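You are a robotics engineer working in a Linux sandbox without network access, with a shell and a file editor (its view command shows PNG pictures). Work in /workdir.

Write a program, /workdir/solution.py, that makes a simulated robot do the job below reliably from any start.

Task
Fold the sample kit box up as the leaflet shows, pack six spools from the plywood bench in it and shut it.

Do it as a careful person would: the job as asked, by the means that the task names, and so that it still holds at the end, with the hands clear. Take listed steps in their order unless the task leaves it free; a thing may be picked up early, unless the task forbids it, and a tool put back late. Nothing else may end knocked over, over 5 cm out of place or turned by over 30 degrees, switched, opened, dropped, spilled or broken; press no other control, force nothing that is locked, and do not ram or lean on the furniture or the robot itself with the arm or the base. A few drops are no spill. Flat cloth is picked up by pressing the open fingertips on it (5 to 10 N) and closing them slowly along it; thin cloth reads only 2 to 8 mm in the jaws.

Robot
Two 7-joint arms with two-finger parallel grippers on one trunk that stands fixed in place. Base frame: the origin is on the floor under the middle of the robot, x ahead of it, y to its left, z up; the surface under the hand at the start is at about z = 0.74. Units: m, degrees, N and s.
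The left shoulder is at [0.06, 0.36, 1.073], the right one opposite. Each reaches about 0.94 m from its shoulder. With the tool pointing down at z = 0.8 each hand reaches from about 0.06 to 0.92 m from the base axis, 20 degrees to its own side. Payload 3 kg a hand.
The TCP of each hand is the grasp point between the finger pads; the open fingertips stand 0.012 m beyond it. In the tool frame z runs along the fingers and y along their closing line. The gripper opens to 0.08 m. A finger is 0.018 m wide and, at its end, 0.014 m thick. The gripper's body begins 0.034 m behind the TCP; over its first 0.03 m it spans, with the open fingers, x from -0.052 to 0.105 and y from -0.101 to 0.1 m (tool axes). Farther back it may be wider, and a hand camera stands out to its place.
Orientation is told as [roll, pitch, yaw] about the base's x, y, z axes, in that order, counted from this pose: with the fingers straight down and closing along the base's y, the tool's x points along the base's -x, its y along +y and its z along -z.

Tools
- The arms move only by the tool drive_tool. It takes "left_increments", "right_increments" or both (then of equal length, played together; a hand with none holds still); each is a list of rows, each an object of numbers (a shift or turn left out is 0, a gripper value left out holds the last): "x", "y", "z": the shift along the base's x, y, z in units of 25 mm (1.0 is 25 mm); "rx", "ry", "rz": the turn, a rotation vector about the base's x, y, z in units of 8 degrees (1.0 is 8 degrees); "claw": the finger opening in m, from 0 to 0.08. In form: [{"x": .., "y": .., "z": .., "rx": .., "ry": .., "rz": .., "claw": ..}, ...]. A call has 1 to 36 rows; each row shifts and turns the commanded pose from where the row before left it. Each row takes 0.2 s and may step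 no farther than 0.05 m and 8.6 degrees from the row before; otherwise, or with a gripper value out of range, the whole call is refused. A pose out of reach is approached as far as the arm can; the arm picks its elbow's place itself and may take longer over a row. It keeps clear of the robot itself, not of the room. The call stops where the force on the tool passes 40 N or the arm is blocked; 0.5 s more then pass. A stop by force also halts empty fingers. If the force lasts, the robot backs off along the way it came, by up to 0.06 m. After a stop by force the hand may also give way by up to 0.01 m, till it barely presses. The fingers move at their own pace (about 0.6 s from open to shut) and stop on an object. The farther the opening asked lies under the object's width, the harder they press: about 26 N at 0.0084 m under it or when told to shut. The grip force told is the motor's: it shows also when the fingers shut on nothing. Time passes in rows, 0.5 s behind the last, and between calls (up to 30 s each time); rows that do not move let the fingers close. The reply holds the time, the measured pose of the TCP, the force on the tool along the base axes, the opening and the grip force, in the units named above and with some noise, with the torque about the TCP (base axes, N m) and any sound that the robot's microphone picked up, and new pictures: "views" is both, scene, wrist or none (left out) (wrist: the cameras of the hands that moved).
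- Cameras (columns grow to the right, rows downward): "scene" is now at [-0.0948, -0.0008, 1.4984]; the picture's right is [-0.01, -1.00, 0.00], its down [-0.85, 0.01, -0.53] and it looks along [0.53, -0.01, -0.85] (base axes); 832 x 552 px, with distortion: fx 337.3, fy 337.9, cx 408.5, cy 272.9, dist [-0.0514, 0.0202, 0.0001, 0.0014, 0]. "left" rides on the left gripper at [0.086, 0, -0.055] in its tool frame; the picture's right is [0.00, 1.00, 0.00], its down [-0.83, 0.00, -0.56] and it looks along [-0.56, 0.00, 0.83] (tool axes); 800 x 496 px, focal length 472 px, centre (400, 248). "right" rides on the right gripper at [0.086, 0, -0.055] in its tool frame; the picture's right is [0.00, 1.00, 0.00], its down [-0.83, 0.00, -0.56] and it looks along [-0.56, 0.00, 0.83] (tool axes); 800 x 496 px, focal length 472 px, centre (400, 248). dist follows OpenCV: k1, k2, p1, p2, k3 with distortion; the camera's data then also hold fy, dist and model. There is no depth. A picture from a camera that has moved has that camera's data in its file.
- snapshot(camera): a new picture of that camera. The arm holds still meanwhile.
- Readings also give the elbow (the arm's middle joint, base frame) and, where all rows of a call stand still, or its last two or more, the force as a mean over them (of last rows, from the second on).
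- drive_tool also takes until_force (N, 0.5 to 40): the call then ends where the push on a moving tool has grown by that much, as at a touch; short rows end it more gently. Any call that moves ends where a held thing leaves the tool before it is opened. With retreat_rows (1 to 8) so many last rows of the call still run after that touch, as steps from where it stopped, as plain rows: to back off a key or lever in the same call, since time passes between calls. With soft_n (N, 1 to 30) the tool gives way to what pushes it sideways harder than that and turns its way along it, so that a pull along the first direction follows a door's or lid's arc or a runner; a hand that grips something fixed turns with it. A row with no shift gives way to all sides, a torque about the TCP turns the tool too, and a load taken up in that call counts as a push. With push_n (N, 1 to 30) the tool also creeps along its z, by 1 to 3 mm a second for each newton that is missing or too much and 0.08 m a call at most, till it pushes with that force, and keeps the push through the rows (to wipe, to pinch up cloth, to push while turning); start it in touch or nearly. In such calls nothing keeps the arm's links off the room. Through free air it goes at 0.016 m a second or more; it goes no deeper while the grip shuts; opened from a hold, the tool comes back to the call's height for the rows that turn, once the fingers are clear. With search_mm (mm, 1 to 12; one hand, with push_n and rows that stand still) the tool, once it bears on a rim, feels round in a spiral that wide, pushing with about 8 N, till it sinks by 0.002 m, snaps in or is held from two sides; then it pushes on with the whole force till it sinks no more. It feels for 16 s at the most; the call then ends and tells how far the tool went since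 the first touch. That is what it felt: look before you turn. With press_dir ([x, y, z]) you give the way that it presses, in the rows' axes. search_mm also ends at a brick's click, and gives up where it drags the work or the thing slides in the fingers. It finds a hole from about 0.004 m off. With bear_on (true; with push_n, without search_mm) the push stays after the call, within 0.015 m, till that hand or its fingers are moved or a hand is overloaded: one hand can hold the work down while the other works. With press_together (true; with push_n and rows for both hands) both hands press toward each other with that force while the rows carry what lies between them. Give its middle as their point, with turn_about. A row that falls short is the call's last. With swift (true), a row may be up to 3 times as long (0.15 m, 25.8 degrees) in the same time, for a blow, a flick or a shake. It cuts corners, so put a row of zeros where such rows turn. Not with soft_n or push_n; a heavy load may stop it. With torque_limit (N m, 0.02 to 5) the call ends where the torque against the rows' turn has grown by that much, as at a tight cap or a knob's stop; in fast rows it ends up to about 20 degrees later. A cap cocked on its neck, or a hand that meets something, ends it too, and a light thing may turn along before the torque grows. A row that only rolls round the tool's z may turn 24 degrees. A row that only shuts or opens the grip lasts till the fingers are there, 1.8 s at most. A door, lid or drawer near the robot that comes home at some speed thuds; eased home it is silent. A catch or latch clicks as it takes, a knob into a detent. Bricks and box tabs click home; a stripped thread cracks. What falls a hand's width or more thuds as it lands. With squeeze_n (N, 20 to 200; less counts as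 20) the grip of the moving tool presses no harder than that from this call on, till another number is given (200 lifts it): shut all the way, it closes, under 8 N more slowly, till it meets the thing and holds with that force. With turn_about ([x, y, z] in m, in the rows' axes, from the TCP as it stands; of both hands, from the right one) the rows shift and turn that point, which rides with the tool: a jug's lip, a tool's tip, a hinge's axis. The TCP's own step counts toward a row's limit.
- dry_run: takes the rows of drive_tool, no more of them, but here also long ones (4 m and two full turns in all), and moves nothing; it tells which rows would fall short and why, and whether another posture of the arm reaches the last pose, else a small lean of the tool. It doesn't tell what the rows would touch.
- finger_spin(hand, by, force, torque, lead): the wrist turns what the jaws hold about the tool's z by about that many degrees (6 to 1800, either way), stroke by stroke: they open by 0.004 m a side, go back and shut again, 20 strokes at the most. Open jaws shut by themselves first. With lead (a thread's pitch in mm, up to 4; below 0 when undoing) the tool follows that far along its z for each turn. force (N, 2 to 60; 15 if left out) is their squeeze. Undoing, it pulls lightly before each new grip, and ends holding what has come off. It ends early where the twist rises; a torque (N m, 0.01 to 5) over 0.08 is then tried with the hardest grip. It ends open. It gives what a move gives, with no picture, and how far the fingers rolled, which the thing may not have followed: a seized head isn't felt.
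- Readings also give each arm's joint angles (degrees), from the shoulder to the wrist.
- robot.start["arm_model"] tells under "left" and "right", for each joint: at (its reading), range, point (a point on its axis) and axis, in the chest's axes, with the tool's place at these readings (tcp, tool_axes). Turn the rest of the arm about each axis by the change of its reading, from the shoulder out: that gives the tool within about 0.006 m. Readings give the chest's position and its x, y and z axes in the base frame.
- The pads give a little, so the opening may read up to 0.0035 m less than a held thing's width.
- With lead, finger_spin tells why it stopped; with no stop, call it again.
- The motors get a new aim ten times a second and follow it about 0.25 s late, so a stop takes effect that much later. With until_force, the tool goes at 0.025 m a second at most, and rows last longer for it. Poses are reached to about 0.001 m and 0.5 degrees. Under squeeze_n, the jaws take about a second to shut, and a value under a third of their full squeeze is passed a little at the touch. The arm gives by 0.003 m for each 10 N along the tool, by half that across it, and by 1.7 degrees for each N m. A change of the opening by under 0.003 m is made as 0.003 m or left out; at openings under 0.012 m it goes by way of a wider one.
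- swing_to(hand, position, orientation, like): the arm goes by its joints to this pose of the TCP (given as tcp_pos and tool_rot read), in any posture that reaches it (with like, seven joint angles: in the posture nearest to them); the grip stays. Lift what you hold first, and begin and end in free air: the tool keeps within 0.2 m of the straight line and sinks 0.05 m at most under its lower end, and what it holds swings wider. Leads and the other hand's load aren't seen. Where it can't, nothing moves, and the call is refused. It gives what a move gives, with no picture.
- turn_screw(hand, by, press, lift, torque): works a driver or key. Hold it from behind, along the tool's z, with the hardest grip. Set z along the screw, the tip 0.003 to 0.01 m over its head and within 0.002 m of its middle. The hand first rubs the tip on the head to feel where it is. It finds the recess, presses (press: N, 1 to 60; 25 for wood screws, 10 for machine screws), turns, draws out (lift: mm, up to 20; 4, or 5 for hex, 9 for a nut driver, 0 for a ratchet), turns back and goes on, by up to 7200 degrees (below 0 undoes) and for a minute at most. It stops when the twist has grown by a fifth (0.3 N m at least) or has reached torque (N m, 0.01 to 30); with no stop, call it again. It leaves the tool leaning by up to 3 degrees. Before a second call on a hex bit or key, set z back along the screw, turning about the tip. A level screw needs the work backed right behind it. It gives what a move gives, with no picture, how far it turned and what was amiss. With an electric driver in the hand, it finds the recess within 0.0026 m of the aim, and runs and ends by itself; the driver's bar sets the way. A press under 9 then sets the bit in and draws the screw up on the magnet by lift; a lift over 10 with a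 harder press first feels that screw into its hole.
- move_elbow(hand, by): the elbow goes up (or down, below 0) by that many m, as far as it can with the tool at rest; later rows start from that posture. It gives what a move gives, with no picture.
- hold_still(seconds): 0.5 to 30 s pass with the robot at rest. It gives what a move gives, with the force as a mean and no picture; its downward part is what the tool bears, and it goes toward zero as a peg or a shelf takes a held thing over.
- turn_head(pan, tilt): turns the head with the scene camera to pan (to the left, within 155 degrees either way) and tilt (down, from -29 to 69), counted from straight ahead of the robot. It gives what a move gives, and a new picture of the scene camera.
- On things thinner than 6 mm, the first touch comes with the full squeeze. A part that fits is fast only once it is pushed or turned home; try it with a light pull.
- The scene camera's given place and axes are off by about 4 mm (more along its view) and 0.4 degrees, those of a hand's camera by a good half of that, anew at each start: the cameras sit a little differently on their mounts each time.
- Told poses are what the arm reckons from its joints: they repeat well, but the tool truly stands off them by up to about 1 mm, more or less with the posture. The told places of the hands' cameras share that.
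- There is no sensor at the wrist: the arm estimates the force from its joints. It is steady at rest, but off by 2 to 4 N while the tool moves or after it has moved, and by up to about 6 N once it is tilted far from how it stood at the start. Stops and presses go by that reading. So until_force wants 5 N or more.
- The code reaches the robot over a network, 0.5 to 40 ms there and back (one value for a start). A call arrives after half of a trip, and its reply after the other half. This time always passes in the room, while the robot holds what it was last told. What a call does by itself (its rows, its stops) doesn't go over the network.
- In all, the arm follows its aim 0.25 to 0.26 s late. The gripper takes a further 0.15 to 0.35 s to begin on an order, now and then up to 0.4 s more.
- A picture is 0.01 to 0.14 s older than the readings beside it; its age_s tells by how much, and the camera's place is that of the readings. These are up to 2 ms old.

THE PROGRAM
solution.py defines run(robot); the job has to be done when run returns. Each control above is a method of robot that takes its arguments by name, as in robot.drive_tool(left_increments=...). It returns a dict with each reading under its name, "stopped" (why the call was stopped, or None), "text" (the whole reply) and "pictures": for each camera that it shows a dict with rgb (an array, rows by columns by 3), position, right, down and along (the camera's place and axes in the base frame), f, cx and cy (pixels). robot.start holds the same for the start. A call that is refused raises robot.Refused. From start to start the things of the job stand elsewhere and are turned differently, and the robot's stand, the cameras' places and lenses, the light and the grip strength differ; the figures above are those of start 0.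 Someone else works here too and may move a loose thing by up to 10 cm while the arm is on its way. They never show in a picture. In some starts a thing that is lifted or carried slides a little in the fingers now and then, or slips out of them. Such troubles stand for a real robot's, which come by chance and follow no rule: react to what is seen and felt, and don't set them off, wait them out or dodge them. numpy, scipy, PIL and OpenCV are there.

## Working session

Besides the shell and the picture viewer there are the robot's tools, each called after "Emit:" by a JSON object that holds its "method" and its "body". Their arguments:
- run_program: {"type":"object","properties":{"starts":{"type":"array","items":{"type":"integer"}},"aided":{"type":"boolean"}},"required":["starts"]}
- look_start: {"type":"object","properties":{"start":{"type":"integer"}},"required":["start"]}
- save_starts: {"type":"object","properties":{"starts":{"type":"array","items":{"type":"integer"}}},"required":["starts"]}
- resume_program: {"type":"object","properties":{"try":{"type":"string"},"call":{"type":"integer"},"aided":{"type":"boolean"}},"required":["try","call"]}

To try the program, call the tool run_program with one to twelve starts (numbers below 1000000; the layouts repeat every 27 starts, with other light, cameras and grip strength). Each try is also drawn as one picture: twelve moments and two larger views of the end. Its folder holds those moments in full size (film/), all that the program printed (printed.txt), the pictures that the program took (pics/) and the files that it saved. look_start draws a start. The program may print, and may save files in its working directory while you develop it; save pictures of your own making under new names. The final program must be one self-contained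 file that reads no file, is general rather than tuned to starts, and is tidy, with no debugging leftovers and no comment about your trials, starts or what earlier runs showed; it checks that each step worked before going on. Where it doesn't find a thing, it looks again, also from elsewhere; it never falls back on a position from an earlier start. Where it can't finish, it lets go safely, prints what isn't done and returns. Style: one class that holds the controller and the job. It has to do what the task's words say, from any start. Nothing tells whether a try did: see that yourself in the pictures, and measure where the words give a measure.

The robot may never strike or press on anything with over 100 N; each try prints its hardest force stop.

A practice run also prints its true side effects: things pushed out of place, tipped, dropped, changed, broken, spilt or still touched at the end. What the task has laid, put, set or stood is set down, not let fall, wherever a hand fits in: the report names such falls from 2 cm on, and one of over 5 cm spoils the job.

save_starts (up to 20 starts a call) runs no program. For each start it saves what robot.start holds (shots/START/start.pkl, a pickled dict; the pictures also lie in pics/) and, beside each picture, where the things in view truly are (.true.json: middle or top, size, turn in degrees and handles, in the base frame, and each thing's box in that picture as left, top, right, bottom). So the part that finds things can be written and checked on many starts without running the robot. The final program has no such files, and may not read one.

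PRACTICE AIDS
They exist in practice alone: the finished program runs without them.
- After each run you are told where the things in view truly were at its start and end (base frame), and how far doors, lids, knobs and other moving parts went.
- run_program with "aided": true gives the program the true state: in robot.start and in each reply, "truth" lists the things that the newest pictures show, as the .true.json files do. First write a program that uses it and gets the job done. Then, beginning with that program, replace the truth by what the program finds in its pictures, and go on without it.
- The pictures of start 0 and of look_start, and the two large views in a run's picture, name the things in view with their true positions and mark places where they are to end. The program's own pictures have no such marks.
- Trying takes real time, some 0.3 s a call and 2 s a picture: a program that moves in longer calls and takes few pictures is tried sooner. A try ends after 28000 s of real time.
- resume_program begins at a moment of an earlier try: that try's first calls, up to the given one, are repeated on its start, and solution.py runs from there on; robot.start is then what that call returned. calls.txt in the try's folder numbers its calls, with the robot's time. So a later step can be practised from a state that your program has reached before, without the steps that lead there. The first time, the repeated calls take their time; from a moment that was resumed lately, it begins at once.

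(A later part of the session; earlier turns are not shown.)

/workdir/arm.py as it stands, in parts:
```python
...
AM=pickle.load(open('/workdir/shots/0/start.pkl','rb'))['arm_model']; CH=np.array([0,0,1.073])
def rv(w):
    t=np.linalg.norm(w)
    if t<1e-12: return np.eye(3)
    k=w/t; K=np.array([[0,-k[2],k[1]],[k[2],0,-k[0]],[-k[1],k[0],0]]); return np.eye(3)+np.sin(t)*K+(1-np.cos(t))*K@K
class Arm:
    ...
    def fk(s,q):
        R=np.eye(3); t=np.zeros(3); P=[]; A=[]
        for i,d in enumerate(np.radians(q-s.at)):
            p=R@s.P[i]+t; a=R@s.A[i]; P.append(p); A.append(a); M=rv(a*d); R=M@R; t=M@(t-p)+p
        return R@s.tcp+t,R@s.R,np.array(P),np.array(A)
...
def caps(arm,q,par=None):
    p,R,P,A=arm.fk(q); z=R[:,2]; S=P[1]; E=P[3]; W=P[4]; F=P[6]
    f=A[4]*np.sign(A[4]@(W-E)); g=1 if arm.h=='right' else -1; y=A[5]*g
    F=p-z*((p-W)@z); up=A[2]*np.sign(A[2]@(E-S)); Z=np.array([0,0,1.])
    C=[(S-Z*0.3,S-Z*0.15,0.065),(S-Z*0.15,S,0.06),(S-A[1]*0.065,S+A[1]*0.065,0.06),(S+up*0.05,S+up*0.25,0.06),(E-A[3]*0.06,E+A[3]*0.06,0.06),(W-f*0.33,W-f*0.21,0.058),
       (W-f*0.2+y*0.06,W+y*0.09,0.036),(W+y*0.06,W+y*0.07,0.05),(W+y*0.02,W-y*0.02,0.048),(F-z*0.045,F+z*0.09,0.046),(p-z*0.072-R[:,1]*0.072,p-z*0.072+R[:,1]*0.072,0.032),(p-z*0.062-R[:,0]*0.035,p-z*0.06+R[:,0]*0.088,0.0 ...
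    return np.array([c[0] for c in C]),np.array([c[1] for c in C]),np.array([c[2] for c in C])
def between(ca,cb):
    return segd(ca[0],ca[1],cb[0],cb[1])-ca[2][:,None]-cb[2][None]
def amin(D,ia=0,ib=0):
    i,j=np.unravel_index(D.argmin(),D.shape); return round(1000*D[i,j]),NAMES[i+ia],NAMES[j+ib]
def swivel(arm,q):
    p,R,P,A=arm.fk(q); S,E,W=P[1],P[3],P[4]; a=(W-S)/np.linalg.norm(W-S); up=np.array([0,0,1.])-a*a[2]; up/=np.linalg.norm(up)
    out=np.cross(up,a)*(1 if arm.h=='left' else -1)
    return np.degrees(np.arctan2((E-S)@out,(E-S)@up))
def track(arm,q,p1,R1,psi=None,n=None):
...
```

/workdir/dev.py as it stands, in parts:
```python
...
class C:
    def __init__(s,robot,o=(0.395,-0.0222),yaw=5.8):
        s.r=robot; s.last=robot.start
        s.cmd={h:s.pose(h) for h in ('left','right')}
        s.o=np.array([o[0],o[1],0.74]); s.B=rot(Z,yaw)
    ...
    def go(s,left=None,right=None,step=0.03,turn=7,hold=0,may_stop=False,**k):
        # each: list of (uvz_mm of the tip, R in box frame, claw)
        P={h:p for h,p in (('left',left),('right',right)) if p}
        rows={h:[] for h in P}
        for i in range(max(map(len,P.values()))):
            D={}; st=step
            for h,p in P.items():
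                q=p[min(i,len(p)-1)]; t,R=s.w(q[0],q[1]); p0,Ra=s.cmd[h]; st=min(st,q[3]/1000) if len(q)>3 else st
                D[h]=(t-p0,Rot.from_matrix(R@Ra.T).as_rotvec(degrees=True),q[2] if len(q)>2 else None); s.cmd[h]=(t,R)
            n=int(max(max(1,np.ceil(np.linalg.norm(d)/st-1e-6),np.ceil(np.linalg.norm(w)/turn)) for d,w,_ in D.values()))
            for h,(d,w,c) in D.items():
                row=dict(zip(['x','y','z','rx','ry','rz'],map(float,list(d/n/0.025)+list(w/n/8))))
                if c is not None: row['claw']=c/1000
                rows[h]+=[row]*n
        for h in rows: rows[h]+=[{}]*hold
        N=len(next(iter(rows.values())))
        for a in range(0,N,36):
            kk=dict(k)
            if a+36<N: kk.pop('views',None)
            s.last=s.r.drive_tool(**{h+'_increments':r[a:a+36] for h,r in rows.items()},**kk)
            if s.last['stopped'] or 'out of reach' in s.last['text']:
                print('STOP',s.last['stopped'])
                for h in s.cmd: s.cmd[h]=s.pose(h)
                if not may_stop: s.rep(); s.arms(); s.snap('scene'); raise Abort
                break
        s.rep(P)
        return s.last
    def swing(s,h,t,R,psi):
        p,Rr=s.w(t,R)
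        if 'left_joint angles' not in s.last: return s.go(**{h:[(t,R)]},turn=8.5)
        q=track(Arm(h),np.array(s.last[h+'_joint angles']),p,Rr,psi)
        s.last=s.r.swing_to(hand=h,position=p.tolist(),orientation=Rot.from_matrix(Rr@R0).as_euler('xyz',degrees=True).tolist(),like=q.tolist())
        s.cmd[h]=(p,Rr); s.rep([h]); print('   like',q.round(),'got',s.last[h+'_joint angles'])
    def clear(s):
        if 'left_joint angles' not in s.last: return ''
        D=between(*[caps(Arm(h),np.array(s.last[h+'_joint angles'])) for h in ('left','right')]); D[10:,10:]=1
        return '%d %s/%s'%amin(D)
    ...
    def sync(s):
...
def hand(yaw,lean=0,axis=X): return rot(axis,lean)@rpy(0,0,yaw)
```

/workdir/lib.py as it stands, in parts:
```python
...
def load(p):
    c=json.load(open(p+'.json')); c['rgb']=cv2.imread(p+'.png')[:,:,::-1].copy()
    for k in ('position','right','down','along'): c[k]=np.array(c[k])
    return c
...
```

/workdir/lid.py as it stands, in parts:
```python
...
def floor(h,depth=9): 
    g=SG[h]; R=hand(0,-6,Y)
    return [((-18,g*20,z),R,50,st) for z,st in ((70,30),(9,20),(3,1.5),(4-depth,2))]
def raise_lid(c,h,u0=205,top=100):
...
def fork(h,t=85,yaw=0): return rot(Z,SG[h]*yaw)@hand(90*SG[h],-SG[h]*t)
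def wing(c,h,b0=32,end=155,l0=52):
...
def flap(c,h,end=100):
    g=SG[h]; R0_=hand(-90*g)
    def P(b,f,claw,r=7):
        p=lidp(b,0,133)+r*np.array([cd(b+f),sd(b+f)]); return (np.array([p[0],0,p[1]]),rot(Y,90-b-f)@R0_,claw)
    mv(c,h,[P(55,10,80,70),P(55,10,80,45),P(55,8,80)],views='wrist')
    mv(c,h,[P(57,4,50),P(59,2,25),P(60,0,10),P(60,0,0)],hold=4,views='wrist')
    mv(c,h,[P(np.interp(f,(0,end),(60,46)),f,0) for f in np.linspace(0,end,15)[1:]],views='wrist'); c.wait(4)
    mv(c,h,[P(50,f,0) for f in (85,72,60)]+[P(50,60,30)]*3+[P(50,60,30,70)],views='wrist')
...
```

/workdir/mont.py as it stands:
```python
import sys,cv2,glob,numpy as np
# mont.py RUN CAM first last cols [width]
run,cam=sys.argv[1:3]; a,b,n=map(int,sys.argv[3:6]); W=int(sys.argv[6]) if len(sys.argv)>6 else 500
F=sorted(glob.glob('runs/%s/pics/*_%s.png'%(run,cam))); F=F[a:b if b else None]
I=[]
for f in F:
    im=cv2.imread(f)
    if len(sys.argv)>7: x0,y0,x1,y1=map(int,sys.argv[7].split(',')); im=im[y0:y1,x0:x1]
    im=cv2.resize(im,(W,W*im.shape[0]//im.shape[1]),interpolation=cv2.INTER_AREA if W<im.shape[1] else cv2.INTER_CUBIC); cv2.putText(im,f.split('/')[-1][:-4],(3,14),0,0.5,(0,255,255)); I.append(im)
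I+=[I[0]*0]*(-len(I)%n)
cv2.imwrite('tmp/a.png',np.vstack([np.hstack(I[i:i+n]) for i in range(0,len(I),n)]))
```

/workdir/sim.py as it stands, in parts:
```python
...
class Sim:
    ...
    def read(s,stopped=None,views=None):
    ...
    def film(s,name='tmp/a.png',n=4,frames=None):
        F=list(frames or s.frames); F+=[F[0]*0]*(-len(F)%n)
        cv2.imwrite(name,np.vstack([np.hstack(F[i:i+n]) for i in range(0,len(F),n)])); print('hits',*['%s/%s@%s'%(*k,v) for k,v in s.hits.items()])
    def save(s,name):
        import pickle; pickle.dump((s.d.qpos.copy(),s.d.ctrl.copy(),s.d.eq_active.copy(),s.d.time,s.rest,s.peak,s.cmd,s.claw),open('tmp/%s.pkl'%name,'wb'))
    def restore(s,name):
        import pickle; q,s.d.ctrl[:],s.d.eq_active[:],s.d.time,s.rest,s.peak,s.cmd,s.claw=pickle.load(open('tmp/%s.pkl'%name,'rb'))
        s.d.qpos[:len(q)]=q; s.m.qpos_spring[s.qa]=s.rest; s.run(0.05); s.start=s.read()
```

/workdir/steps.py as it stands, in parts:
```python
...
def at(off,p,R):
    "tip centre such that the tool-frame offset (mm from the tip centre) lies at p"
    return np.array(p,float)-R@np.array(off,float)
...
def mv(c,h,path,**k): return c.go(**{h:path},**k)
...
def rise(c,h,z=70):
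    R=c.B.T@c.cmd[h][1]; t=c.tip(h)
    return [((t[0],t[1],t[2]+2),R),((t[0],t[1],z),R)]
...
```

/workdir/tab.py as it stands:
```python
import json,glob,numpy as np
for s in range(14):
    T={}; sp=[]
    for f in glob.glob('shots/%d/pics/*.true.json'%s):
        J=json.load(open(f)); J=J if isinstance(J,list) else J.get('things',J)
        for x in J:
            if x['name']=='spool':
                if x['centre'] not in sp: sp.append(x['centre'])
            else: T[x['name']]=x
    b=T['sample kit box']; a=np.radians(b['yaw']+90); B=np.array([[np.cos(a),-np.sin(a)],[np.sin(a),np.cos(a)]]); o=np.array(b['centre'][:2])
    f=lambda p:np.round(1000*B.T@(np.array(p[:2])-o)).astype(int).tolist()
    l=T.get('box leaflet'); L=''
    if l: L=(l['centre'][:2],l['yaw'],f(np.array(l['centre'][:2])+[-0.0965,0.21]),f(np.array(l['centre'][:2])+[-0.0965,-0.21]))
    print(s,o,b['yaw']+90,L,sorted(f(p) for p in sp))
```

View /workdir/tmp/a.png

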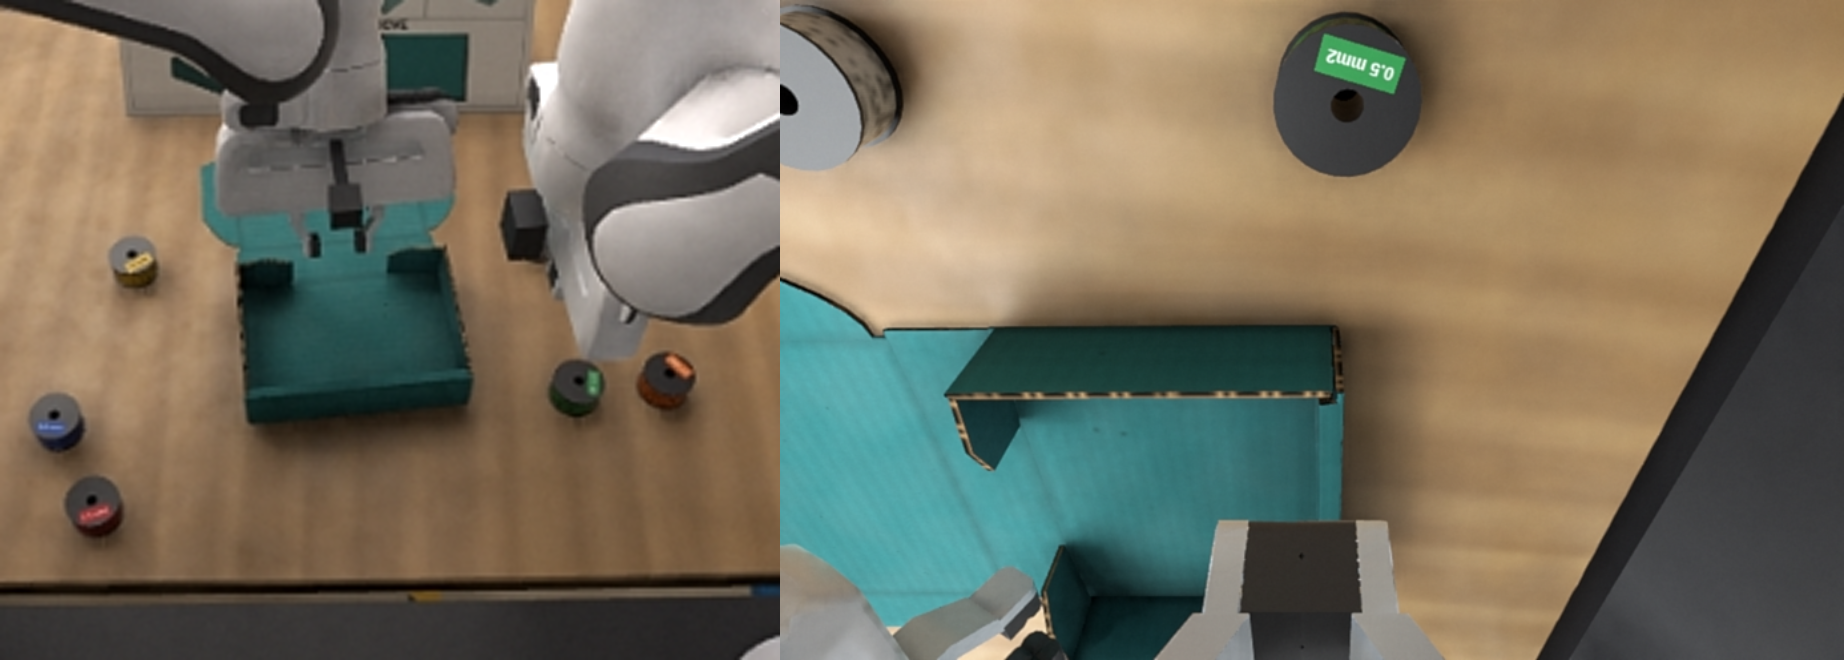

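```bash
cd /workdir && ls pics runs/002_start1 runs/002_start1/pics runs/003_start0/pics; ls shots/0 shots/0/pics
```

```text
pics:

runs/002_start1:
pics

runs/002_start1/pics:
000_left.json
000_left.png
000_right.json
000_right.png
000_scene.json
000_scene.png

runs/003_start0/pics:
000_left.json
000_left.png
000_right.json
000_right.png
000_scene.json
000_scene.png
002_left.json
002_left.png
003_left.json
003_left.png
004_left.json
004_left.png
006_left.json
006_left.png
007_left.json
007_left.png
007_scene.json
007_scene.png
008_left.json
008_left.png
008_scene.json
008_scene.png
009_left.json
009_left.png
009_scene.json
009_scene.png
shots/0:
pics
start.pkl

shots/0/pics:
000_left.json
000_left.png
000_left.true.json
000_right.json
000_right.png
000_right.true.json
000_scene.json
000_scene.png
000_scene.true.json
```

```bash
cd /workdir && python3 mont.py 003_start0 left 0 0 3 520
```

```text
(no output)
```

View /workdir/tmp/a.png

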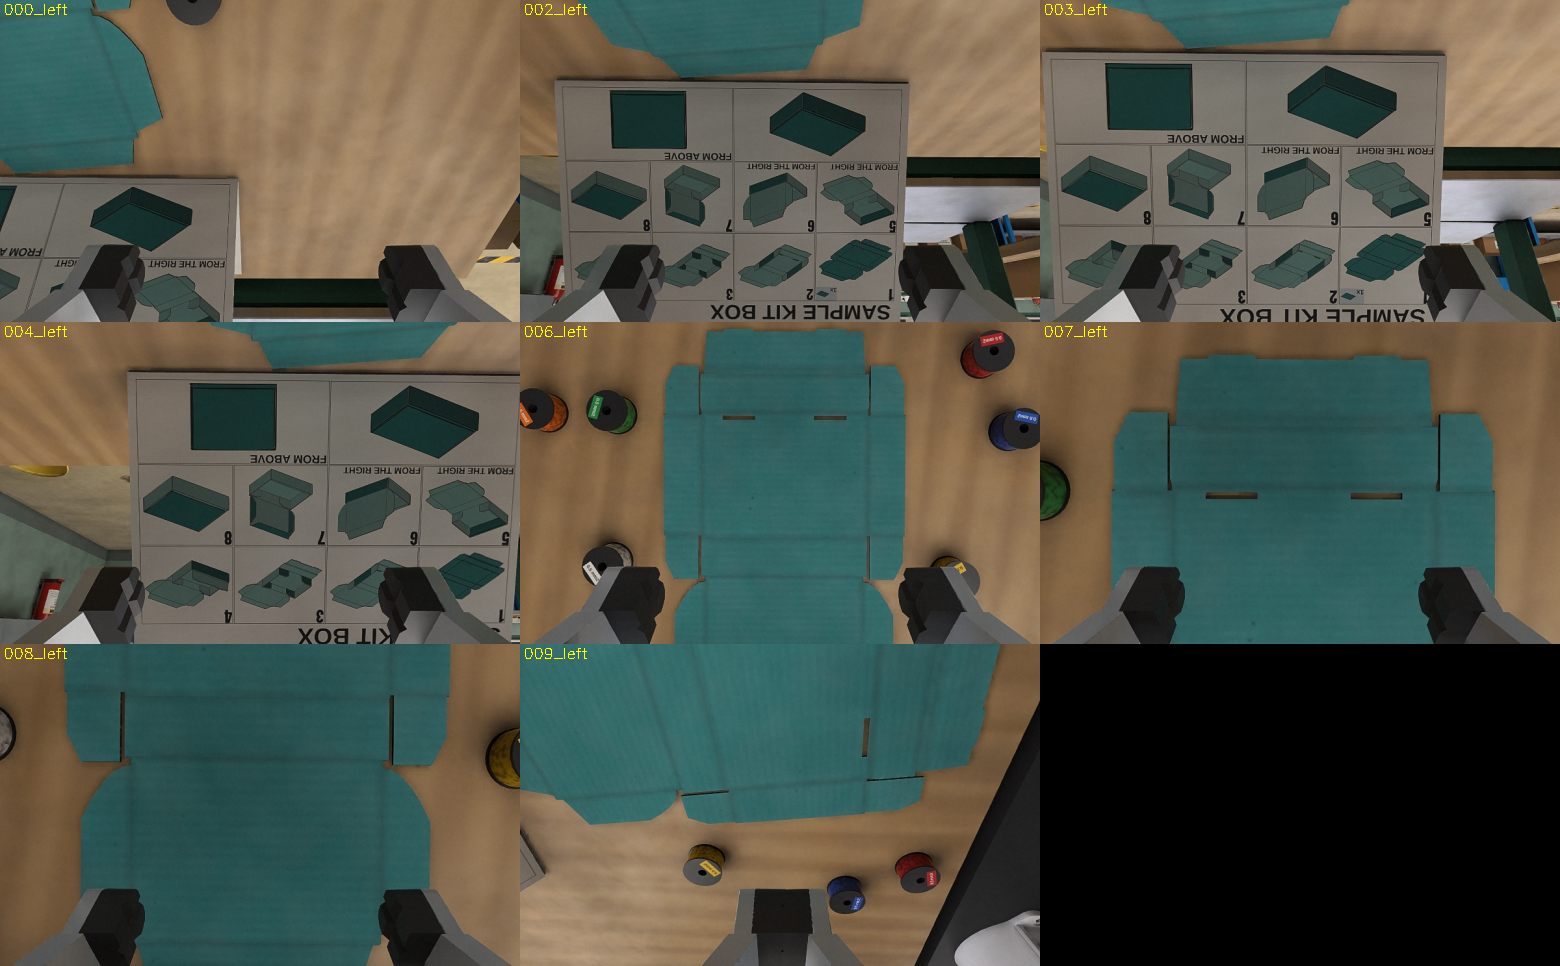

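```bash
cd /workdir && python3 - <<'E'
import cv2,numpy as np
a=cv2.imread('runs/003_start0/pics/004_left.png')[::-1,::-1][20:300,0:620]; a=cv2.resize(a,None,fx=2.5,fy=2.5,interpolation=cv2.INTER_CUBIC)
cv2.imwrite('tmp/a.png',cv2.convertScaleAbs(a,alpha=1.5))
E
```

```text
(no output)
```

View /workdir/tmp/a.png

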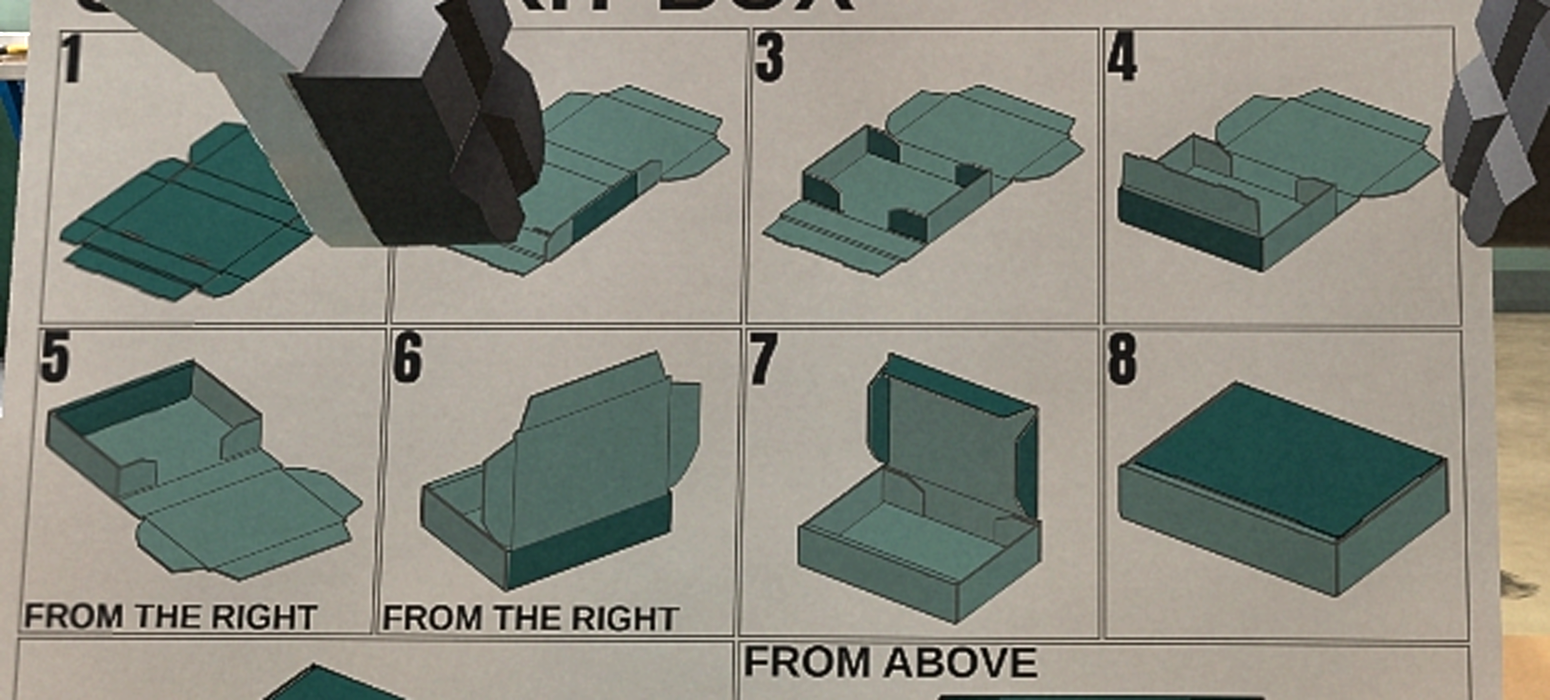

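```bash
cd /workdir && cat k1.py | head -40; python3 - <<'E'
import pickle,numpy as np
from arm import *
for h in AM: print(h,np.array(AM[h]['range']).tolist(),AM[h]['at']); print(np.round(AM[h]['point'],3).tolist(),np.round(AM[h]['axis'],2).tolist())
import glob
print(glob.glob('runs/027_start0/*'),glob.glob('runs/026_start0/*'))
E
cat shots/0/pics/000_left.true.json | python3 -c "
import json,sys
for x in json.load(sys.stdin)['things']: print(x)" | grep -i leaf; python3 tab.py | cut -c1-110
```

```text
from arm import *
exec(open('dev.py').read()); exec(open('steps.py').read())
A={h:Arm(h) for h in ('left','right')}
print(A['left'].lim.T, A['right'].lim.T)
L=[(0.395,-0.022,6),(0.486,-0.128,16),(0.418,0,20),(0.375,0.012,15),(0.576,0.013,5),(0.466,-0.116,-7),(0.38,-0.089,11),(0.428,-0.055,-13),(0.495,0.022,-19)]
def W(l,t,R):
    B=rot(Z,l[2]); R=B@R; return np.array([l[0],l[1],0.74])+B@np.array(t)/1000-0.012*R[:,2],R
def reach(h,l,t,R,psi):
    q=A[h].at.copy(); p,Rr=W(l,t,R); y=Rot.from_matrix(Rr@R0).as_euler('ZYX',degrees=True)[0]
    if y*SG[h]>90: y-=360*SG[h]
    q=track(A[h],q,p,rpy(0,0,y/2),psi); return track(A[h],q,p,Rr,psi)
for l in L:
  for h in ('left','right'):
    g=SG[h]; o=OTHER[h]; out=[]
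    for H,ph,pw,ln in ((hand(180,20,Y),20,20,0),(hand(180,20,Y),60,30,0),(hand(180,20,Y),60,30,12),(hand(0,28,Y),60,30,0),(hand(0,28,Y),60,30,12)):
        qo=reach(o,l,(50,-g*8,0),H,ph); co=caps(A[o],qo); r=[]
        for t in ((-95,g*55,82),(-55,g*55,50),(-68,g*55,15)):
            q=reach(h,l,t,thin(h,ln),pw); D=between(caps(A[h],q),co); D[10:,10:]=1; r.append(amin(D))
        m=min(np.minimum(qo-A[o].lim[:,0],A[o].lim[:,1]-qo).min(),999)
        out.append('%4d %5s/%-5s m%3d'%(*min(r),m))
    q=reach(h,l,(-182,g*55,0),thin(h,0),30); c_=caps(A[h],q)
    print(l,h[0],' |'.join(out),'q4 %.0f'%q[3],amin(between([x[6:] for x in c_],[x[:3] for x in c_]),6))
left [[-164.0, 164.0], [-99.0, 99.0], [-164.0, 164.0], [6.0, 174.0], [-164.0, 164.0], [-33.0, 179.0], [-209.0, 119.0]] [10.44, -2.14, 4.54, 134.04, 0.25, 48.09, 14.81]
[[0.06, 0.36, 0.0], [0.06, 0.36, 0.0], [0.048, 0.362, 0.316], [0.128, 0.341, 0.319], [0.458, 0.253, 0.124], [0.458, 0.253, 0.124], [0.543, 0.231, 0.017]] [[0.0, 0.0, -1.0], [0.18, 0.98, 0.0], [0.04, -0.01, -1.0], [0.26, 0.97, 0.0], [-0.72, 0.19, 0.67], [0.26, 0.97, -0.0], [0.0, 0.0, 1.0]]
right [[-164.0, 164.0], [-99.0, 99.0], [-164.0, 164.0], [6.0, 174.0], [-164.0, 164.0], [-33.0, 179.0], [-209.0, 119.0]] [4.48, 1.03, 3.94, 126.96, -0.13, 52.0, 8.47]
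[[0.06, -0.36, 0.0], [0.06, -0.36, 0.0], [0.066, -0.36, 0.316], [0.147, -0.348, 0.314], [0.497, -0.296, 0.143], [0.497, -0.296, 0.143], [0.584, -0.282, 0.036]] [[0.0, 0.0, 1.0], [-0.08, 1.0, 0.0], [0.02, 0.0, 1.0], [-0.15, 0.99, 0.0], [0.78, 0.12, -0.62], [-0.15, 0.99, -0.0], [0.0, -0.0, -1.0]]
['runs/027_start0/film', 'runs/027_start0/calls.txt', 'runs/027_start0/solution.py', 'runs/027_start0/printed.txt', 'runs/027_start0/pics', 'runs/027_start0/film.png'] ['runs/026_start0/film', 'runs/026_start0/calls.txt', 'runs/026_start0/solution.py', 'runs/026_start0/printed.txt', 'runs/026_start0/pics', 'runs/026_start0/film.png']
0 [ 0.395 -0.022] 6.0  [[-132, 222], [-71, -269], [-68, -190], [-50, 254], [99, -195], [114, 186]]
1 [0.498 0.046] 7.0  [[-123, -216], [-75, 208], [-53, -332], [112, 265], [174, -235], [185, 188]]
2 [ 0.486 -0.128] 16.0  [[-163, -239], [-76, -190], [-30, 190], [36, -283], [78, 280], [145, 202]]
3 [0.493 0.03 ] 2.0  [[-162, -165], [-156, 211], [-67, -194], [-45, 282], [38, 343], [97, -196]]
4 [ 0.399 -0.04 ] 4.0 ([0.782, -0.044], -90.0, [300, 186], [271, -233]) [[-151, -216], [-95, -299], [-94, 236]
5 [0.418 0.   ] 20.0  [[-146, -146], [-75, -179], [12, 234], [13, -209], [106, 288], [171, 205]]
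6 [0.375 0.012] 15.0 ([0.789, -0.03], -90.0, [350, 80], [241, -326]) [[-167, -199], [-58, 197], [-25, -348], [
7 [0.576 0.013] 5.0  [[-92, -235], [-54, 248], [-6, -316], [36, -217], [93, 289], [109, 207]]
8 [ 0.466 -0.116] -7.0  [[-164, 238], [-14, -164], [62, 246], [72, -177], [93, -270], [106, 327]]
9 [ 0.446 -0.106] 3.0  [[-125, 240], [-121, -259], [-103, -172], [-48, 257], [2, -206], [73, 231]]
10 [ 0.421 -0.043] -8.0  [[-106, -223], [-104, 181], [-23, -362], [-18, 263], [7, 183], [29, -253]]
11 [ 0.38  -0.089] 11.0  [[-102, -225], [-56, 224], [-35, -363], [44, -294], [69, 204], [161, 175]]
12 [ 0.428 -0.055] -13.0  [[-165, 214], [-81, 161], [-26, -229], [2, 203], [138, -295], [168, -211]]
13 [0.495 0.022] -19.0  [[-155, 153], [-107, 251], [-15, 225], [55, -201], [116, -294], [217, -178]]
```

```bash
cd /workdir && cat > kin.py <<'E'
"""Replays recorded waypoints (box frame) on the arm model for several layouts."""
from arm import *
LAY=[(0.395,-0.022,6),(0.498,0.046,7),(0.486,-0.128,16),(0.418,0,20),(0.375,0.012,15),(0.576,0.013,5),(0.466,-0.116,-7),(0.38,-0.089,11),(0.428,-0.055,-13),(0.495,0.022,-19)]
A={h:Arm(h) for h in ('left','right')}; M=np.diag([1.,-1,1]); OT={'left':'right','right':'left'}
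def Rz(a): return rv(np.radians([0,0,a]))
def W(l,t,R):
    B=Rz(l[2]); R=B@R; return np.array([l[0],l[1],0.74])+B@np.array(t)/1000-0.012*R[:,2],R
def world(cp,l):
    "lowest point over the table; distance ahead of the leaflet's face"
    a=np.radians(l[2]); x0=l[0]+0.2824*np.cos(a)+0.075*abs(np.sin(a))+0.005
    P=np.concatenate([cp[0][5:]*t+cp[1][5:]*(1-t) for t in (0,.25,.5,.75,1)]); r=np.tile(cp[2][5:],5)
    low=(P[:,2]-r).min()-0.74
    q=P-[x0,l[1]+0.2*np.sin(a)*0,0.74]; s=np.clip(q@[0.342,0,0.94],0,0.282); d=q-s[:,None]*[0.342,0,0.94]; d[:,1]=np.maximum(np.abs(d[:,1])-0.3,0)
    return round(1000*low),round(1000*(np.linalg.norm(d,axis=1)-r).min())
def measure(q,l):
    cp={h:caps(A[h],q[h]) for h in q}; D=between(cp['left'],cp['right']); D[10:,10:]=1
    out={'arms':amin(D)}
    out['own']=min(amin(between([x[6:] for x in cp[h]],[x[:3] for x in cp[h]]),6)+(h[0],) for h in q)
    out['lim']=min((round(float(m.min())),h[0]+str(m.argmin()+1)) for h in q for m in [np.minimum(q[h]-A[h].lim[:,0],A[h].lim[:,1]-q[h])])
    w={h:world(cp[h],l) for h in q}; out['leaf']=min((w[h][1],h[0]) for h in q)
    return out
def replay(rec,l,mirror=False,q=None,verbose=False):
    q=dict(q or {h:A[h].at.copy() for h in A}); res={}; label='-'
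    for e in rec:
        if e[0]=='label': label=e[1]; continue
        T={(OT[h] if mirror else h):W(l,M@t if mirror else t,M@R@M if mirror else R) for h,(t,R) in e[1].items()}
        psi=e[2] if len(e)>2 else None
        S={h:A[h].fk(q[h])[:2] for h in T}; w={h:Rot.from_matrix(T[h][1]@S[h][1].T).as_rotvec() for h in T}
        n=int(max(max(np.linalg.norm(T[h][0]-S[h][0])/0.04,np.linalg.norm(w[h])/0.25) for h in T))+1
        for i in range(1,n+1):
            for h in T:
                p,R=S[h][0]+(T[h][0]-S[h][0])*i/n,rv(w[h]*i/n)@S[h][1]
                s0=swivel(A[h],q[h]); q[h]=track(A[h],q[h],p,R,None if psi is None else s0+(psi-s0)/(n-i+1))
            m=measure(q,l); r=res.setdefault(label,m)
            for k in m: r[k]=min(r[k],m[k])
        if verbose: print(label,{h:(q[h].round(),round(swivel(A[h],q[h]))) for h in T},m)
    return res,q
def sweep(rec,mirror=False,L=LAY):
    R=[replay(rec,l,mirror)[0] for l in L]
    for lab in R[0]:
        print('%-10s'%lab,' | '.join('%s %s'%(k,' '.join(map(str,min(r[lab][k]+('@%d'%i,) for i,r in enumerate(R))))) for k in R[0][lab]))
E
python3 - <<'E'
import re
s=open('/workdir/dev.py').read()
s=s.replace("s.r=robot; s.last=robot.start\n        s.cmd","s.r=robot; s.last=robot.start; s.rec=[]\n        s.cmd")
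s=s.replace("            D={}; st=step\n","            D={}; st=step; s.rec.append(('go',{h:p[min(i,len(p)-1)][:2] for h,p in P.items()}))\n")
s=s.replace("if 'left_joint angles' not in s.last: return s.go(**{h:[(t,R)]},turn=8.5)","if 'left_joint angles' not in s.last: s.go(**{h:[(t,R)]},turn=8.5); s.rec[-1]+=(psi,); return")
s=s.replace("    def clear(s):","    def label(s,n): s.rec.append(('label',n)); print('==',n)\n    def clear(s):")
open('/workdir/dev.py','w').write(s)
E
cat > t3.py <<'E'
from sim import *
from arm import *
import pickle
exec(open('dev.py').read()); exec(open('steps.py').read()); exec(open('lid.py').read())
s=Sim(mu=float(sys.argv[1]),muf=float(sys.argv[2])); s.restore('front'); c=C(s); c.sync(); s.view=(-130,30); s.zoom=1000; s.at=(80,0,90)
try:
    c.go(right=[((-60,-150,150),hand(90),0)]); c.swing('right',(150,-160,120),hand(0),20); c.swing('left',(0,60,120),hand(0),40)
    c.label('raise'); raise_lid(c,'right'); c.label('toR'); mv(c,'right',[((150,-200,180),hand(0),0)]); c.swing('right',(150,-200,180),fork('right',60),30); c.label('wingR'); wing(c,'right'); 
    c.label('toL'); c.go(left=rise(c,'left')); c.swing('left',(50,200,180),fork('left',60),30); c.sync(); c.swing('right',(0,-150,150),hand(0),40); c.go(right=floor('right')); c.label('wingL'); wing(c,'left'); s.save('wings')
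    c.label('toF'); c.go(right=rise(c,'right')+[((0,-250,150),hand(0),50)]); c.go(left=[((100,150,250),hand(0),80),((150,50,250),hand(-90),80)]); c.sync(); c.label('flap'); flap(c,'left'); s.save('flap')
finally: s.film(n=5); pickle.dump(c.rec,open('tmp/rec.pkl','wb'))
E
time python3 t3.py 0.5 1.0 > tmp/o1.txt; grep -v '^t' tmp/o1.txt | cut -c1-200 | tail -40; time python3 -c "
from kin import *
rec=pickle.load(open('tmp/rec.pkl','rb')); sweep(rec)"
```

```text
== raise
edge 122.80000000000001 -0.1000000000000002
    BOX [0.3914, -0.0178, 0.7412] -84.82 t0.0, BW=80.4, FW=87.7, IN=79.7, LID=12.1, TOP=82.1, lbe=89.1, lfe=89.4, ls=92.2, rbe=89.1, rfe=89.4, rlw=25.8, rs=91.5
    BOX [0.3922, -0.0189, 0.7412] -84.65 t0.0, BW=40.1, FW=87.5, IN=79.3, TOP=81.7, lbe=89.1, lfe=89.4, ls=92.1, rbe=89.0, rfe=89.4, rlw=7.8, rs=91.6
== toR
== wingR
    BOX [0.3922, -0.0193, 0.7412] -84.78 t0.0, BW=85.6, FW=87.5, IN=79.3, LID=7.1, TOP=81.6, lbe=89.3, lfe=89.4, ls=92.1, rbe=89.2, rfe=89.4, rlw=14.4, rs=91.7
    BOX [0.3926, -0.0194, 0.7413] -84.57 t0.1, BW=90.8, FW=87.5, IN=79.2, LID=7.0, TOP=81.3, lbe=90.1, lfe=89.4, ls=92.1, rbe=90.1, rfe=89.4, rlw=80.5, rs=91.8
    BOX [0.3929, -0.0175, 0.7412] -84.71 t0.1, BW=85.3, FW=87.6, IN=79.7, LID=6.9, TOP=81.5, lbe=89.3, lfe=89.4, ls=92.2, rbe=89.4, rfe=89.4, rlw=124.0, rs=91.8
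    BOX [0.3927, -0.0157, 0.7412] -83.67 t0.0, BW=86.1, FW=87.5, IN=79.4, LID=4.0, TOP=81.4, lbe=89.3, lfe=89.5, ls=92.2, rbe=89.4, rfe=89.4, rlw=143.8, rs=91.3
    BOX [0.3927, -0.0167, 0.7412] -83.85 t0.1, BW=85.6, FW=87.5, IN=79.5, LID=4.5, TOP=81.4, lbe=89.4, lfe=89.4, ls=92.1, rbe=89.4, rfe=89.4, rlw=144.3, rs=91.4
    BOX [0.3929, -0.0173, 0.7412] -83.88 t0.0, BW=47.8, FW=87.5, IN=79.5, LID=-0.5, TOP=81.3, lbe=89.3, lfe=89.4, ls=92.1, rbe=89.4, rfe=89.4, rlw=87.2, rs=91.4
== toL
== wingL
    BOX [0.3927, -0.0171, 0.7412] -83.72 t0.1, BW=90.6, FW=87.5, IN=79.5, LID=6.3, TOP=81.4, lbe=89.8, lfe=89.4, llw=5.1, ls=92.1, rbe=89.8, rfe=89.4, rlw=87.2, rs=91.4
    BOX [0.3928, -0.017, 0.7413] -83.84 t0.1, BW=90.9, FW=87.4, IN=79.1, LID=9.6, TOP=81.2, lbe=90.1, lfe=89.4, llw=81.9, ls=92.2, rbe=90.1, rfe=89.4, rlw=87.4, rs=91.4
    BOX [0.3925, -0.0191, 0.7412] -83.26 t0.1, BW=85.7, FW=87.7, IN=80.1, LID=6.9, TOP=82.1, lbe=89.4, lfe=89.4, llw=124.6, ls=92.0, rbe=89.4, rfe=89.4, rlw=87.2, rs=91.6
    BOX [0.3925, -0.0212, 0.7412] -84.21 t0.0, BW=86.8, FW=87.7, IN=79.9, LID=3.3, TOP=81.9, lbe=89.3, lfe=89.4, llw=144.2, ls=91.4, rbe=89.4, rfe=89.4, rlw=87.2, rs=92.2
    BOX [0.3923, -0.0217, 0.7412] -84.5 t0.0, BW=86.8, FW=87.7, IN=79.8, LID=3.2, TOP=81.8, lbe=89.3, lfe=89.4, llw=143.4, ls=91.2, rbe=89.3, rfe=89.5, rlw=87.1, rs=92.2
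    BOX [0.3924, -0.0213, 0.7412] -84.55 t0.0, BW=49.6, FW=87.7, IN=79.8, TOP=81.9, lbe=89.3, lfe=89.4, llw=87.0, ls=91.2, rbe=89.3, rfe=89.5, rlw=87.1, rs=92.2
== toF
== flap
    BOX [0.3924, -0.0213, 0.7413] -84.55 t0.0, BW=49.5, FW=87.7, IN=79.8, TOP=82.0, lbe=89.3, lfe=89.4, llw=87.0, ls=91.2, rbe=89.3, rfe=89.5, rlw=87.1, rs=92.2
    BOX [0.3877, -0.0221, 0.7425] -84.45 t1.0, BW=56.3, FLAP=1.3, FW=87.6, IN=79.7, LID=1.3, TOP=82.1, lbe=89.2, lfe=89.4, llw=87.0, ls=91.1, rbe=89.0, rfe=89.4, rlw=87.1, rs=92.2
    BOX [0.3915, -0.0217, 0.7459] -84.54 t3.7, BW=47.5, FLAP=93.4, FW=87.6, IN=79.2, LID=2.6, TOP=82.1, lbe=89.0, lfe=89.4, llw=87.1, ls=90.8, rbe=88.7, rfe=89.5, rlw=87.0, rs=92.2
    BOX [0.3926, -0.0213, 0.7413] -84.55 t0.0, BW=49.5, FLAP=52.8, FW=87.6, IN=79.3, TOP=82.1, lbe=88.5, lfe=89.4, llw=87.1, ls=90.7, rbe=88.4, rfe=89.6, rlw=87.0, rs=92.2
hits left_body/right_body@188.5
-          arms 77 l7 plate @2 | own 106 plate l2 l @4 | lim 2 r4 @7 | leaf 109 r @3
raise      arms 7 l7 hand @0 | own 87 l7 l2 r @7 | lim -50 r7 @7 | leaf 25 r @3
toR        arms 66 l7 fore @2 | own 141 plate l2 r @8 | lim -4628 r7 @2 | leaf 38 r @3
wingR      arms 97 hand l7 @0 | own 155 plate l2 l @4 | lim -4629 r7 @2 | leaf 1 r @3
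toL        arms 158 hand l7 @0 | own 45 l6 l2 l @4 | lim -4616 r7 @2 | leaf 80 r @3
wingL      arms 97 l7 hand @0 | own 74 l6 l2 l @4 | lim -4602 r7 @2 | leaf 4 l @9
toF        arms 158 l7 hand @0 | own 33 plate l2 r @8 | lim -4602 r7 @2 | leaf 75 l @9
flap       arms 61 plate hand @9 | own -101 l7 l1 l @6 | lim -4564 r7 @2 | leaf 48 l @0
real	0m35.353s
user	0m32.460s
sys	0m0.264s

real	0m15.904s
user	0m14.641s
sys	0m0.130s
```

```bash
cd /workdir && python3 -c "
from kin import *
np.set_printoptions(suppress=True,linewidth=200)
rec=pickle.load(open('tmp/rec.pkl','rb')); replay(rec,LAY[0],verbose=True)" | sed 's/array//g; s/np.float64//g' | cut -c1-230 | awk 'NR<6 || NR%5==0' | head -40
```

```text
- {'right': (([ 25., -16.,   8., 166.,   5.,  30., -67.]), -2)} {'arms': (274, 'plate', 'l7'), 'own': (140, 'plate', 'l2', 'r'), 'lim': (8, 'r4'), 'leaf': (191, 'l')}
- {'right': (([-31.,  26.,  51., 128., -33.,  39.,  38.]), 20)} {'arms': (247, 'hand', 'l7'), 'own': (222, 'plate', 'l2', 'r'), 'lim': (40, 'l4'), 'leaf': (134, 'r')}
- {'left': (([-39.,  41.,  79., 140., -59.,  49.,  91.]), 40)} {'arms': (121, 'hand', 'cap'), 'own': (144, 'plate', 'l2', 'l'), 'lim': (28, 'l7'), 'leaf': (134, 'r')}
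raise {'left': (([-21.,  42.,  65., 137., -71.,  44., 105.]), 37), 'right': (([-15.,  42.,  41., 112., -41.,  42.,  45.]), 26)} {'arms': (91, 'l7', 'plate'), 'own': (157, 'plate', 'l2', 'l'), 'lim': (14, 'l7'), 'leaf': (69, 'r')}
raise {'left': (([-13.,  48.,  55., 133., -81.,  42., 111.]), 39), 'right': (([-12.,  48.,  36., 110., -46.,  38.,  48.]), 27)} {'arms': (95, 'l7', 'plate'), 'own': (175, 'plate', 'l2', 'l'), 'lim': (8, 'l7'), 'leaf': (49, 'r')}
raise {'right': (([-15.,  47.,  35., 112., -46.,  36.,  45.]), 26)} {'arms': (120, 'l7', 'plate'), 'own': (180, 'plate', 'l2', 'l'), 'lim': (7, 'l7'), 'leaf': (44, 'r')}
raise {'right': (([-14.,  47.,  35., 112., -47.,  36.,  46.]), 26)} {'arms': (113, 'l7', 'plate'), 'own': (180, 'plate', 'l2', 'l'), 'lim': (7, 'l7'), 'leaf': (45, 'r')}
raise {'right': (([-14.,  44.,  35., 115., -49.,  33.,  49.]), 24)} {'arms': (110, 'l7', 'plate'), 'own': (180, 'plate', 'l2', 'l'), 'lim': (7, 'l7'), 'leaf': (57, 'r')}
raise {'right': (([-13.,  31.,  32., 127., -59.,  21.,  62.]), 16)} {'arms': (113, 'l7', 'plate'), 'own': (180, 'plate', 'l2', 'l'), 'lim': (7, 'l7'), 'leaf': (112, 'r')}
raise {'right': (([ -4.,  16.,  22., 137., -92.,  11.,  99.]), 6)} {'arms': (73, 'l7', 'hand'), 'own': (180, 'plate', 'l2', 'l'), 'lim': (7, 'l7'), 'leaf': (195, 'r')}
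raise {'right': (([  -3.,    4.,   28.,  148., -130.,   19.,  145.]), 2)} {'arms': (14, 'l7', 'hand'), 'own': (160, 'l7', 'l2', 'r'), 'lim': (-26, 'r7'), 'leaf': (276, 'l')}
raise {'right': (([ -3.,  14.,  21., 138., -98.,  10., 106.]), 5)} {'arms': (64, 'l7', 'hand'), 'own': (180, 'plate', 'l2', 'l'), 'lim': (7, 'l7'), 'leaf': (206, 'r')}
wingR {'right': (([-59.,  62.,  70., 130.,  70.,  14.,  27.]), 57)} {'arms': (165, 'l7', 'hand'), 'own': (180, 'plate', 'l2', 'l'), 'lim': (7, 'l7'), 'leaf': (64, 'r')}
wingR {'right': (([-54.,  70.,  64., 127.,  66.,  19.,  23.]), 61)} {'arms': (136, 'l7', 'hand'), 'own': (180, 'plate', 'l2', 'l'), 'lim': (7, 'l7'), 'leaf': (58, 'r')}
wingR {'right': (([-56.,  65.,  59., 131.,  51.,  41.,  30.]), 55)} {'arms': (142, 'l7', 'hand'), 'own': (180, 'plate', 'l2', 'l'), 'lim': (7, 'l7'), 'leaf': (93, 'r')}
wingR {'right': (([-59.,  61.,  58., 136.,  48.,  45.,  30.]), 52)} {'arms': (142, 'hand', 'l7'), 'own': (180, 'plate', 'l2', 'l'), 'lim': (7, 'l7'), 'leaf': (126, 'r')}
wingR {'right': (([-58.,  62.,  59., 136.,  50.,  42.,  29.]), 54)} {'arms': (124, 'hand', 'l7'), 'own': (180, 'plate', 'l2', 'l'), 'lim': (7, 'l7'), 'leaf': (131, 'r')}
wingR {'right': (([-56.,  64.,  61., 137.,  52.,  39.,  27.]), 56)} {'arms': (100, 'hand', 'l7'), 'own': (180, 'plate', 'l2', 'l'), 'lim': (7, 'l7'), 'leaf': (139, 'r')}
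wingR {'right': (([-55.,  65.,  60., 135.,  52.,  39.,  29.]), 56)} {'arms': (103, 'l7', 'hand'), 'own': (180, 'plate', 'l2', 'l'), 'lim': (7, 'l7'), 'leaf': (125, 'r')}
toL {'right': (([-74.,  40.,  96., 152., -56.,  50.,  62.]), 40)} {'arms': (306, 'cam', 'l7'), 'own': (96, 'plate', 'l2', 'r'), 'lim': (14, 'l4'), 'leaf': (233, 'l')}
wingL {'left': (([-55.,  51.,  66., 134., 117.,  22.,  -7.]), 46)} {'arms': (165, 'hand', 'l7'), 'own': (158, 'plate', 'l2', 'r'), 'lim': (20, 'r7'), 'leaf': (113, 'l')}
wingL {'left': (([-49.,  60.,  60., 130., 110.,  26.,  -9.]), 51)} {'arms': (136, 'hand', 'l7'), 'own': (158, 'plate', 'l2', 'r'), 'lim': (20, 'r7'), 'leaf': (99, 'l')}
wingL {'left': (([-54.,  60.,  59., 137.,  81.,  37.,   7.]), 52)} {'arms': (142, 'hand', 'l7'), 'own': (158, 'plate', 'l2', 'r'), 'lim': (20, 'r7'), 'leaf': (132, 'l')}
wingL {'left': (([-57.,  57.,  59., 143.,  78.,  39.,   8.]), 50)} {'arms': (142, 'l7', 'hand'), 'own': (158, 'plate', 'l2', 'r'), 'lim': (20, 'r7'), 'leaf': (166, 'l')}
wingL {'left': (([-55.,  59.,  60., 142.,  81.,  37.,   6.]), 52)} {'arms': (124, 'l7', 'hand'), 'own': (158, 'plate', 'l2', 'r'), 'lim': (20, 'r7'), 'leaf': (167, 'l')}
wingL {'left': (([-52.,  61.,  61., 141.,  85.,  35.,   3.]), 55)} {'arms': (100, 'l7', 'hand'), 'own': (158, 'plate', 'l2', 'r'), 'lim': (20, 'r7'), 'leaf': (170, 'l')}
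wingL {'left': (([-51.,  61.,  61., 139.,  84.,  35.,   5.]), 54)} {'arms': (103, 'hand', 'l7'), 'own': (158, 'plate', 'l2', 'r'), 'lim': (20, 'r7'), 'leaf': (156, 'l')}
toF {'left': (([-46., -24.,  72., 137.,  28.,  55.,  13.]), -24)} {'arms': (255, 'plate', 'l7'), 'own': (75, 'plate', 'l2', 'r'), 'lim': (18, 'r4'), 'leaf': (255, 'l')}
flap {'left': (([-120.,  -46.,  139.,   84.,   41.,   90.,  -73.]), -28)} {'arms': (171, 'plate', 'l7'), 'own': (75, 'plate', 'l2', 'r'), 'lim': (18, 'r4'), 'leaf': (54, 'l')}
flap {'left': (([-111.,  -40.,  135.,   95.,   39.,   75.,  -73.]), -27)} {'arms': (146, 'plate', 'l7'), 'own': (75, 'plate', 'l2', 'r'), 'lim': (18, 'r4'), 'leaf': (74, 'l')}
flap {'left': (([-90., -37., 126., 117.,  35.,  36., -68.]), -29)} {'arms': (96, 'plate', 'hand'), 'own': (75, 'plate', 'l2', 'r'), 'lim': (18, 'r4'), 'leaf': (116, 'l')}
flap {'left': (([-78., -52., 122., 126.,  39.,   2., -58.]), -43)} {'arms': (90, 'cap', 'hand'), 'own': (75, 'plate', 'l2', 'r'), 'lim': (18, 'r4'), 'leaf': (162, 'l')}
flap {'left': (([-88., -39., 125., 119.,  35.,  27., -66.]), -31)} {'arms': (83, 'plate', 'hand'), 'own': (75, 'plate', 'l2', 'r'), 'lim': (18, 'r4'), 'leaf': (121, 'l')}
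```

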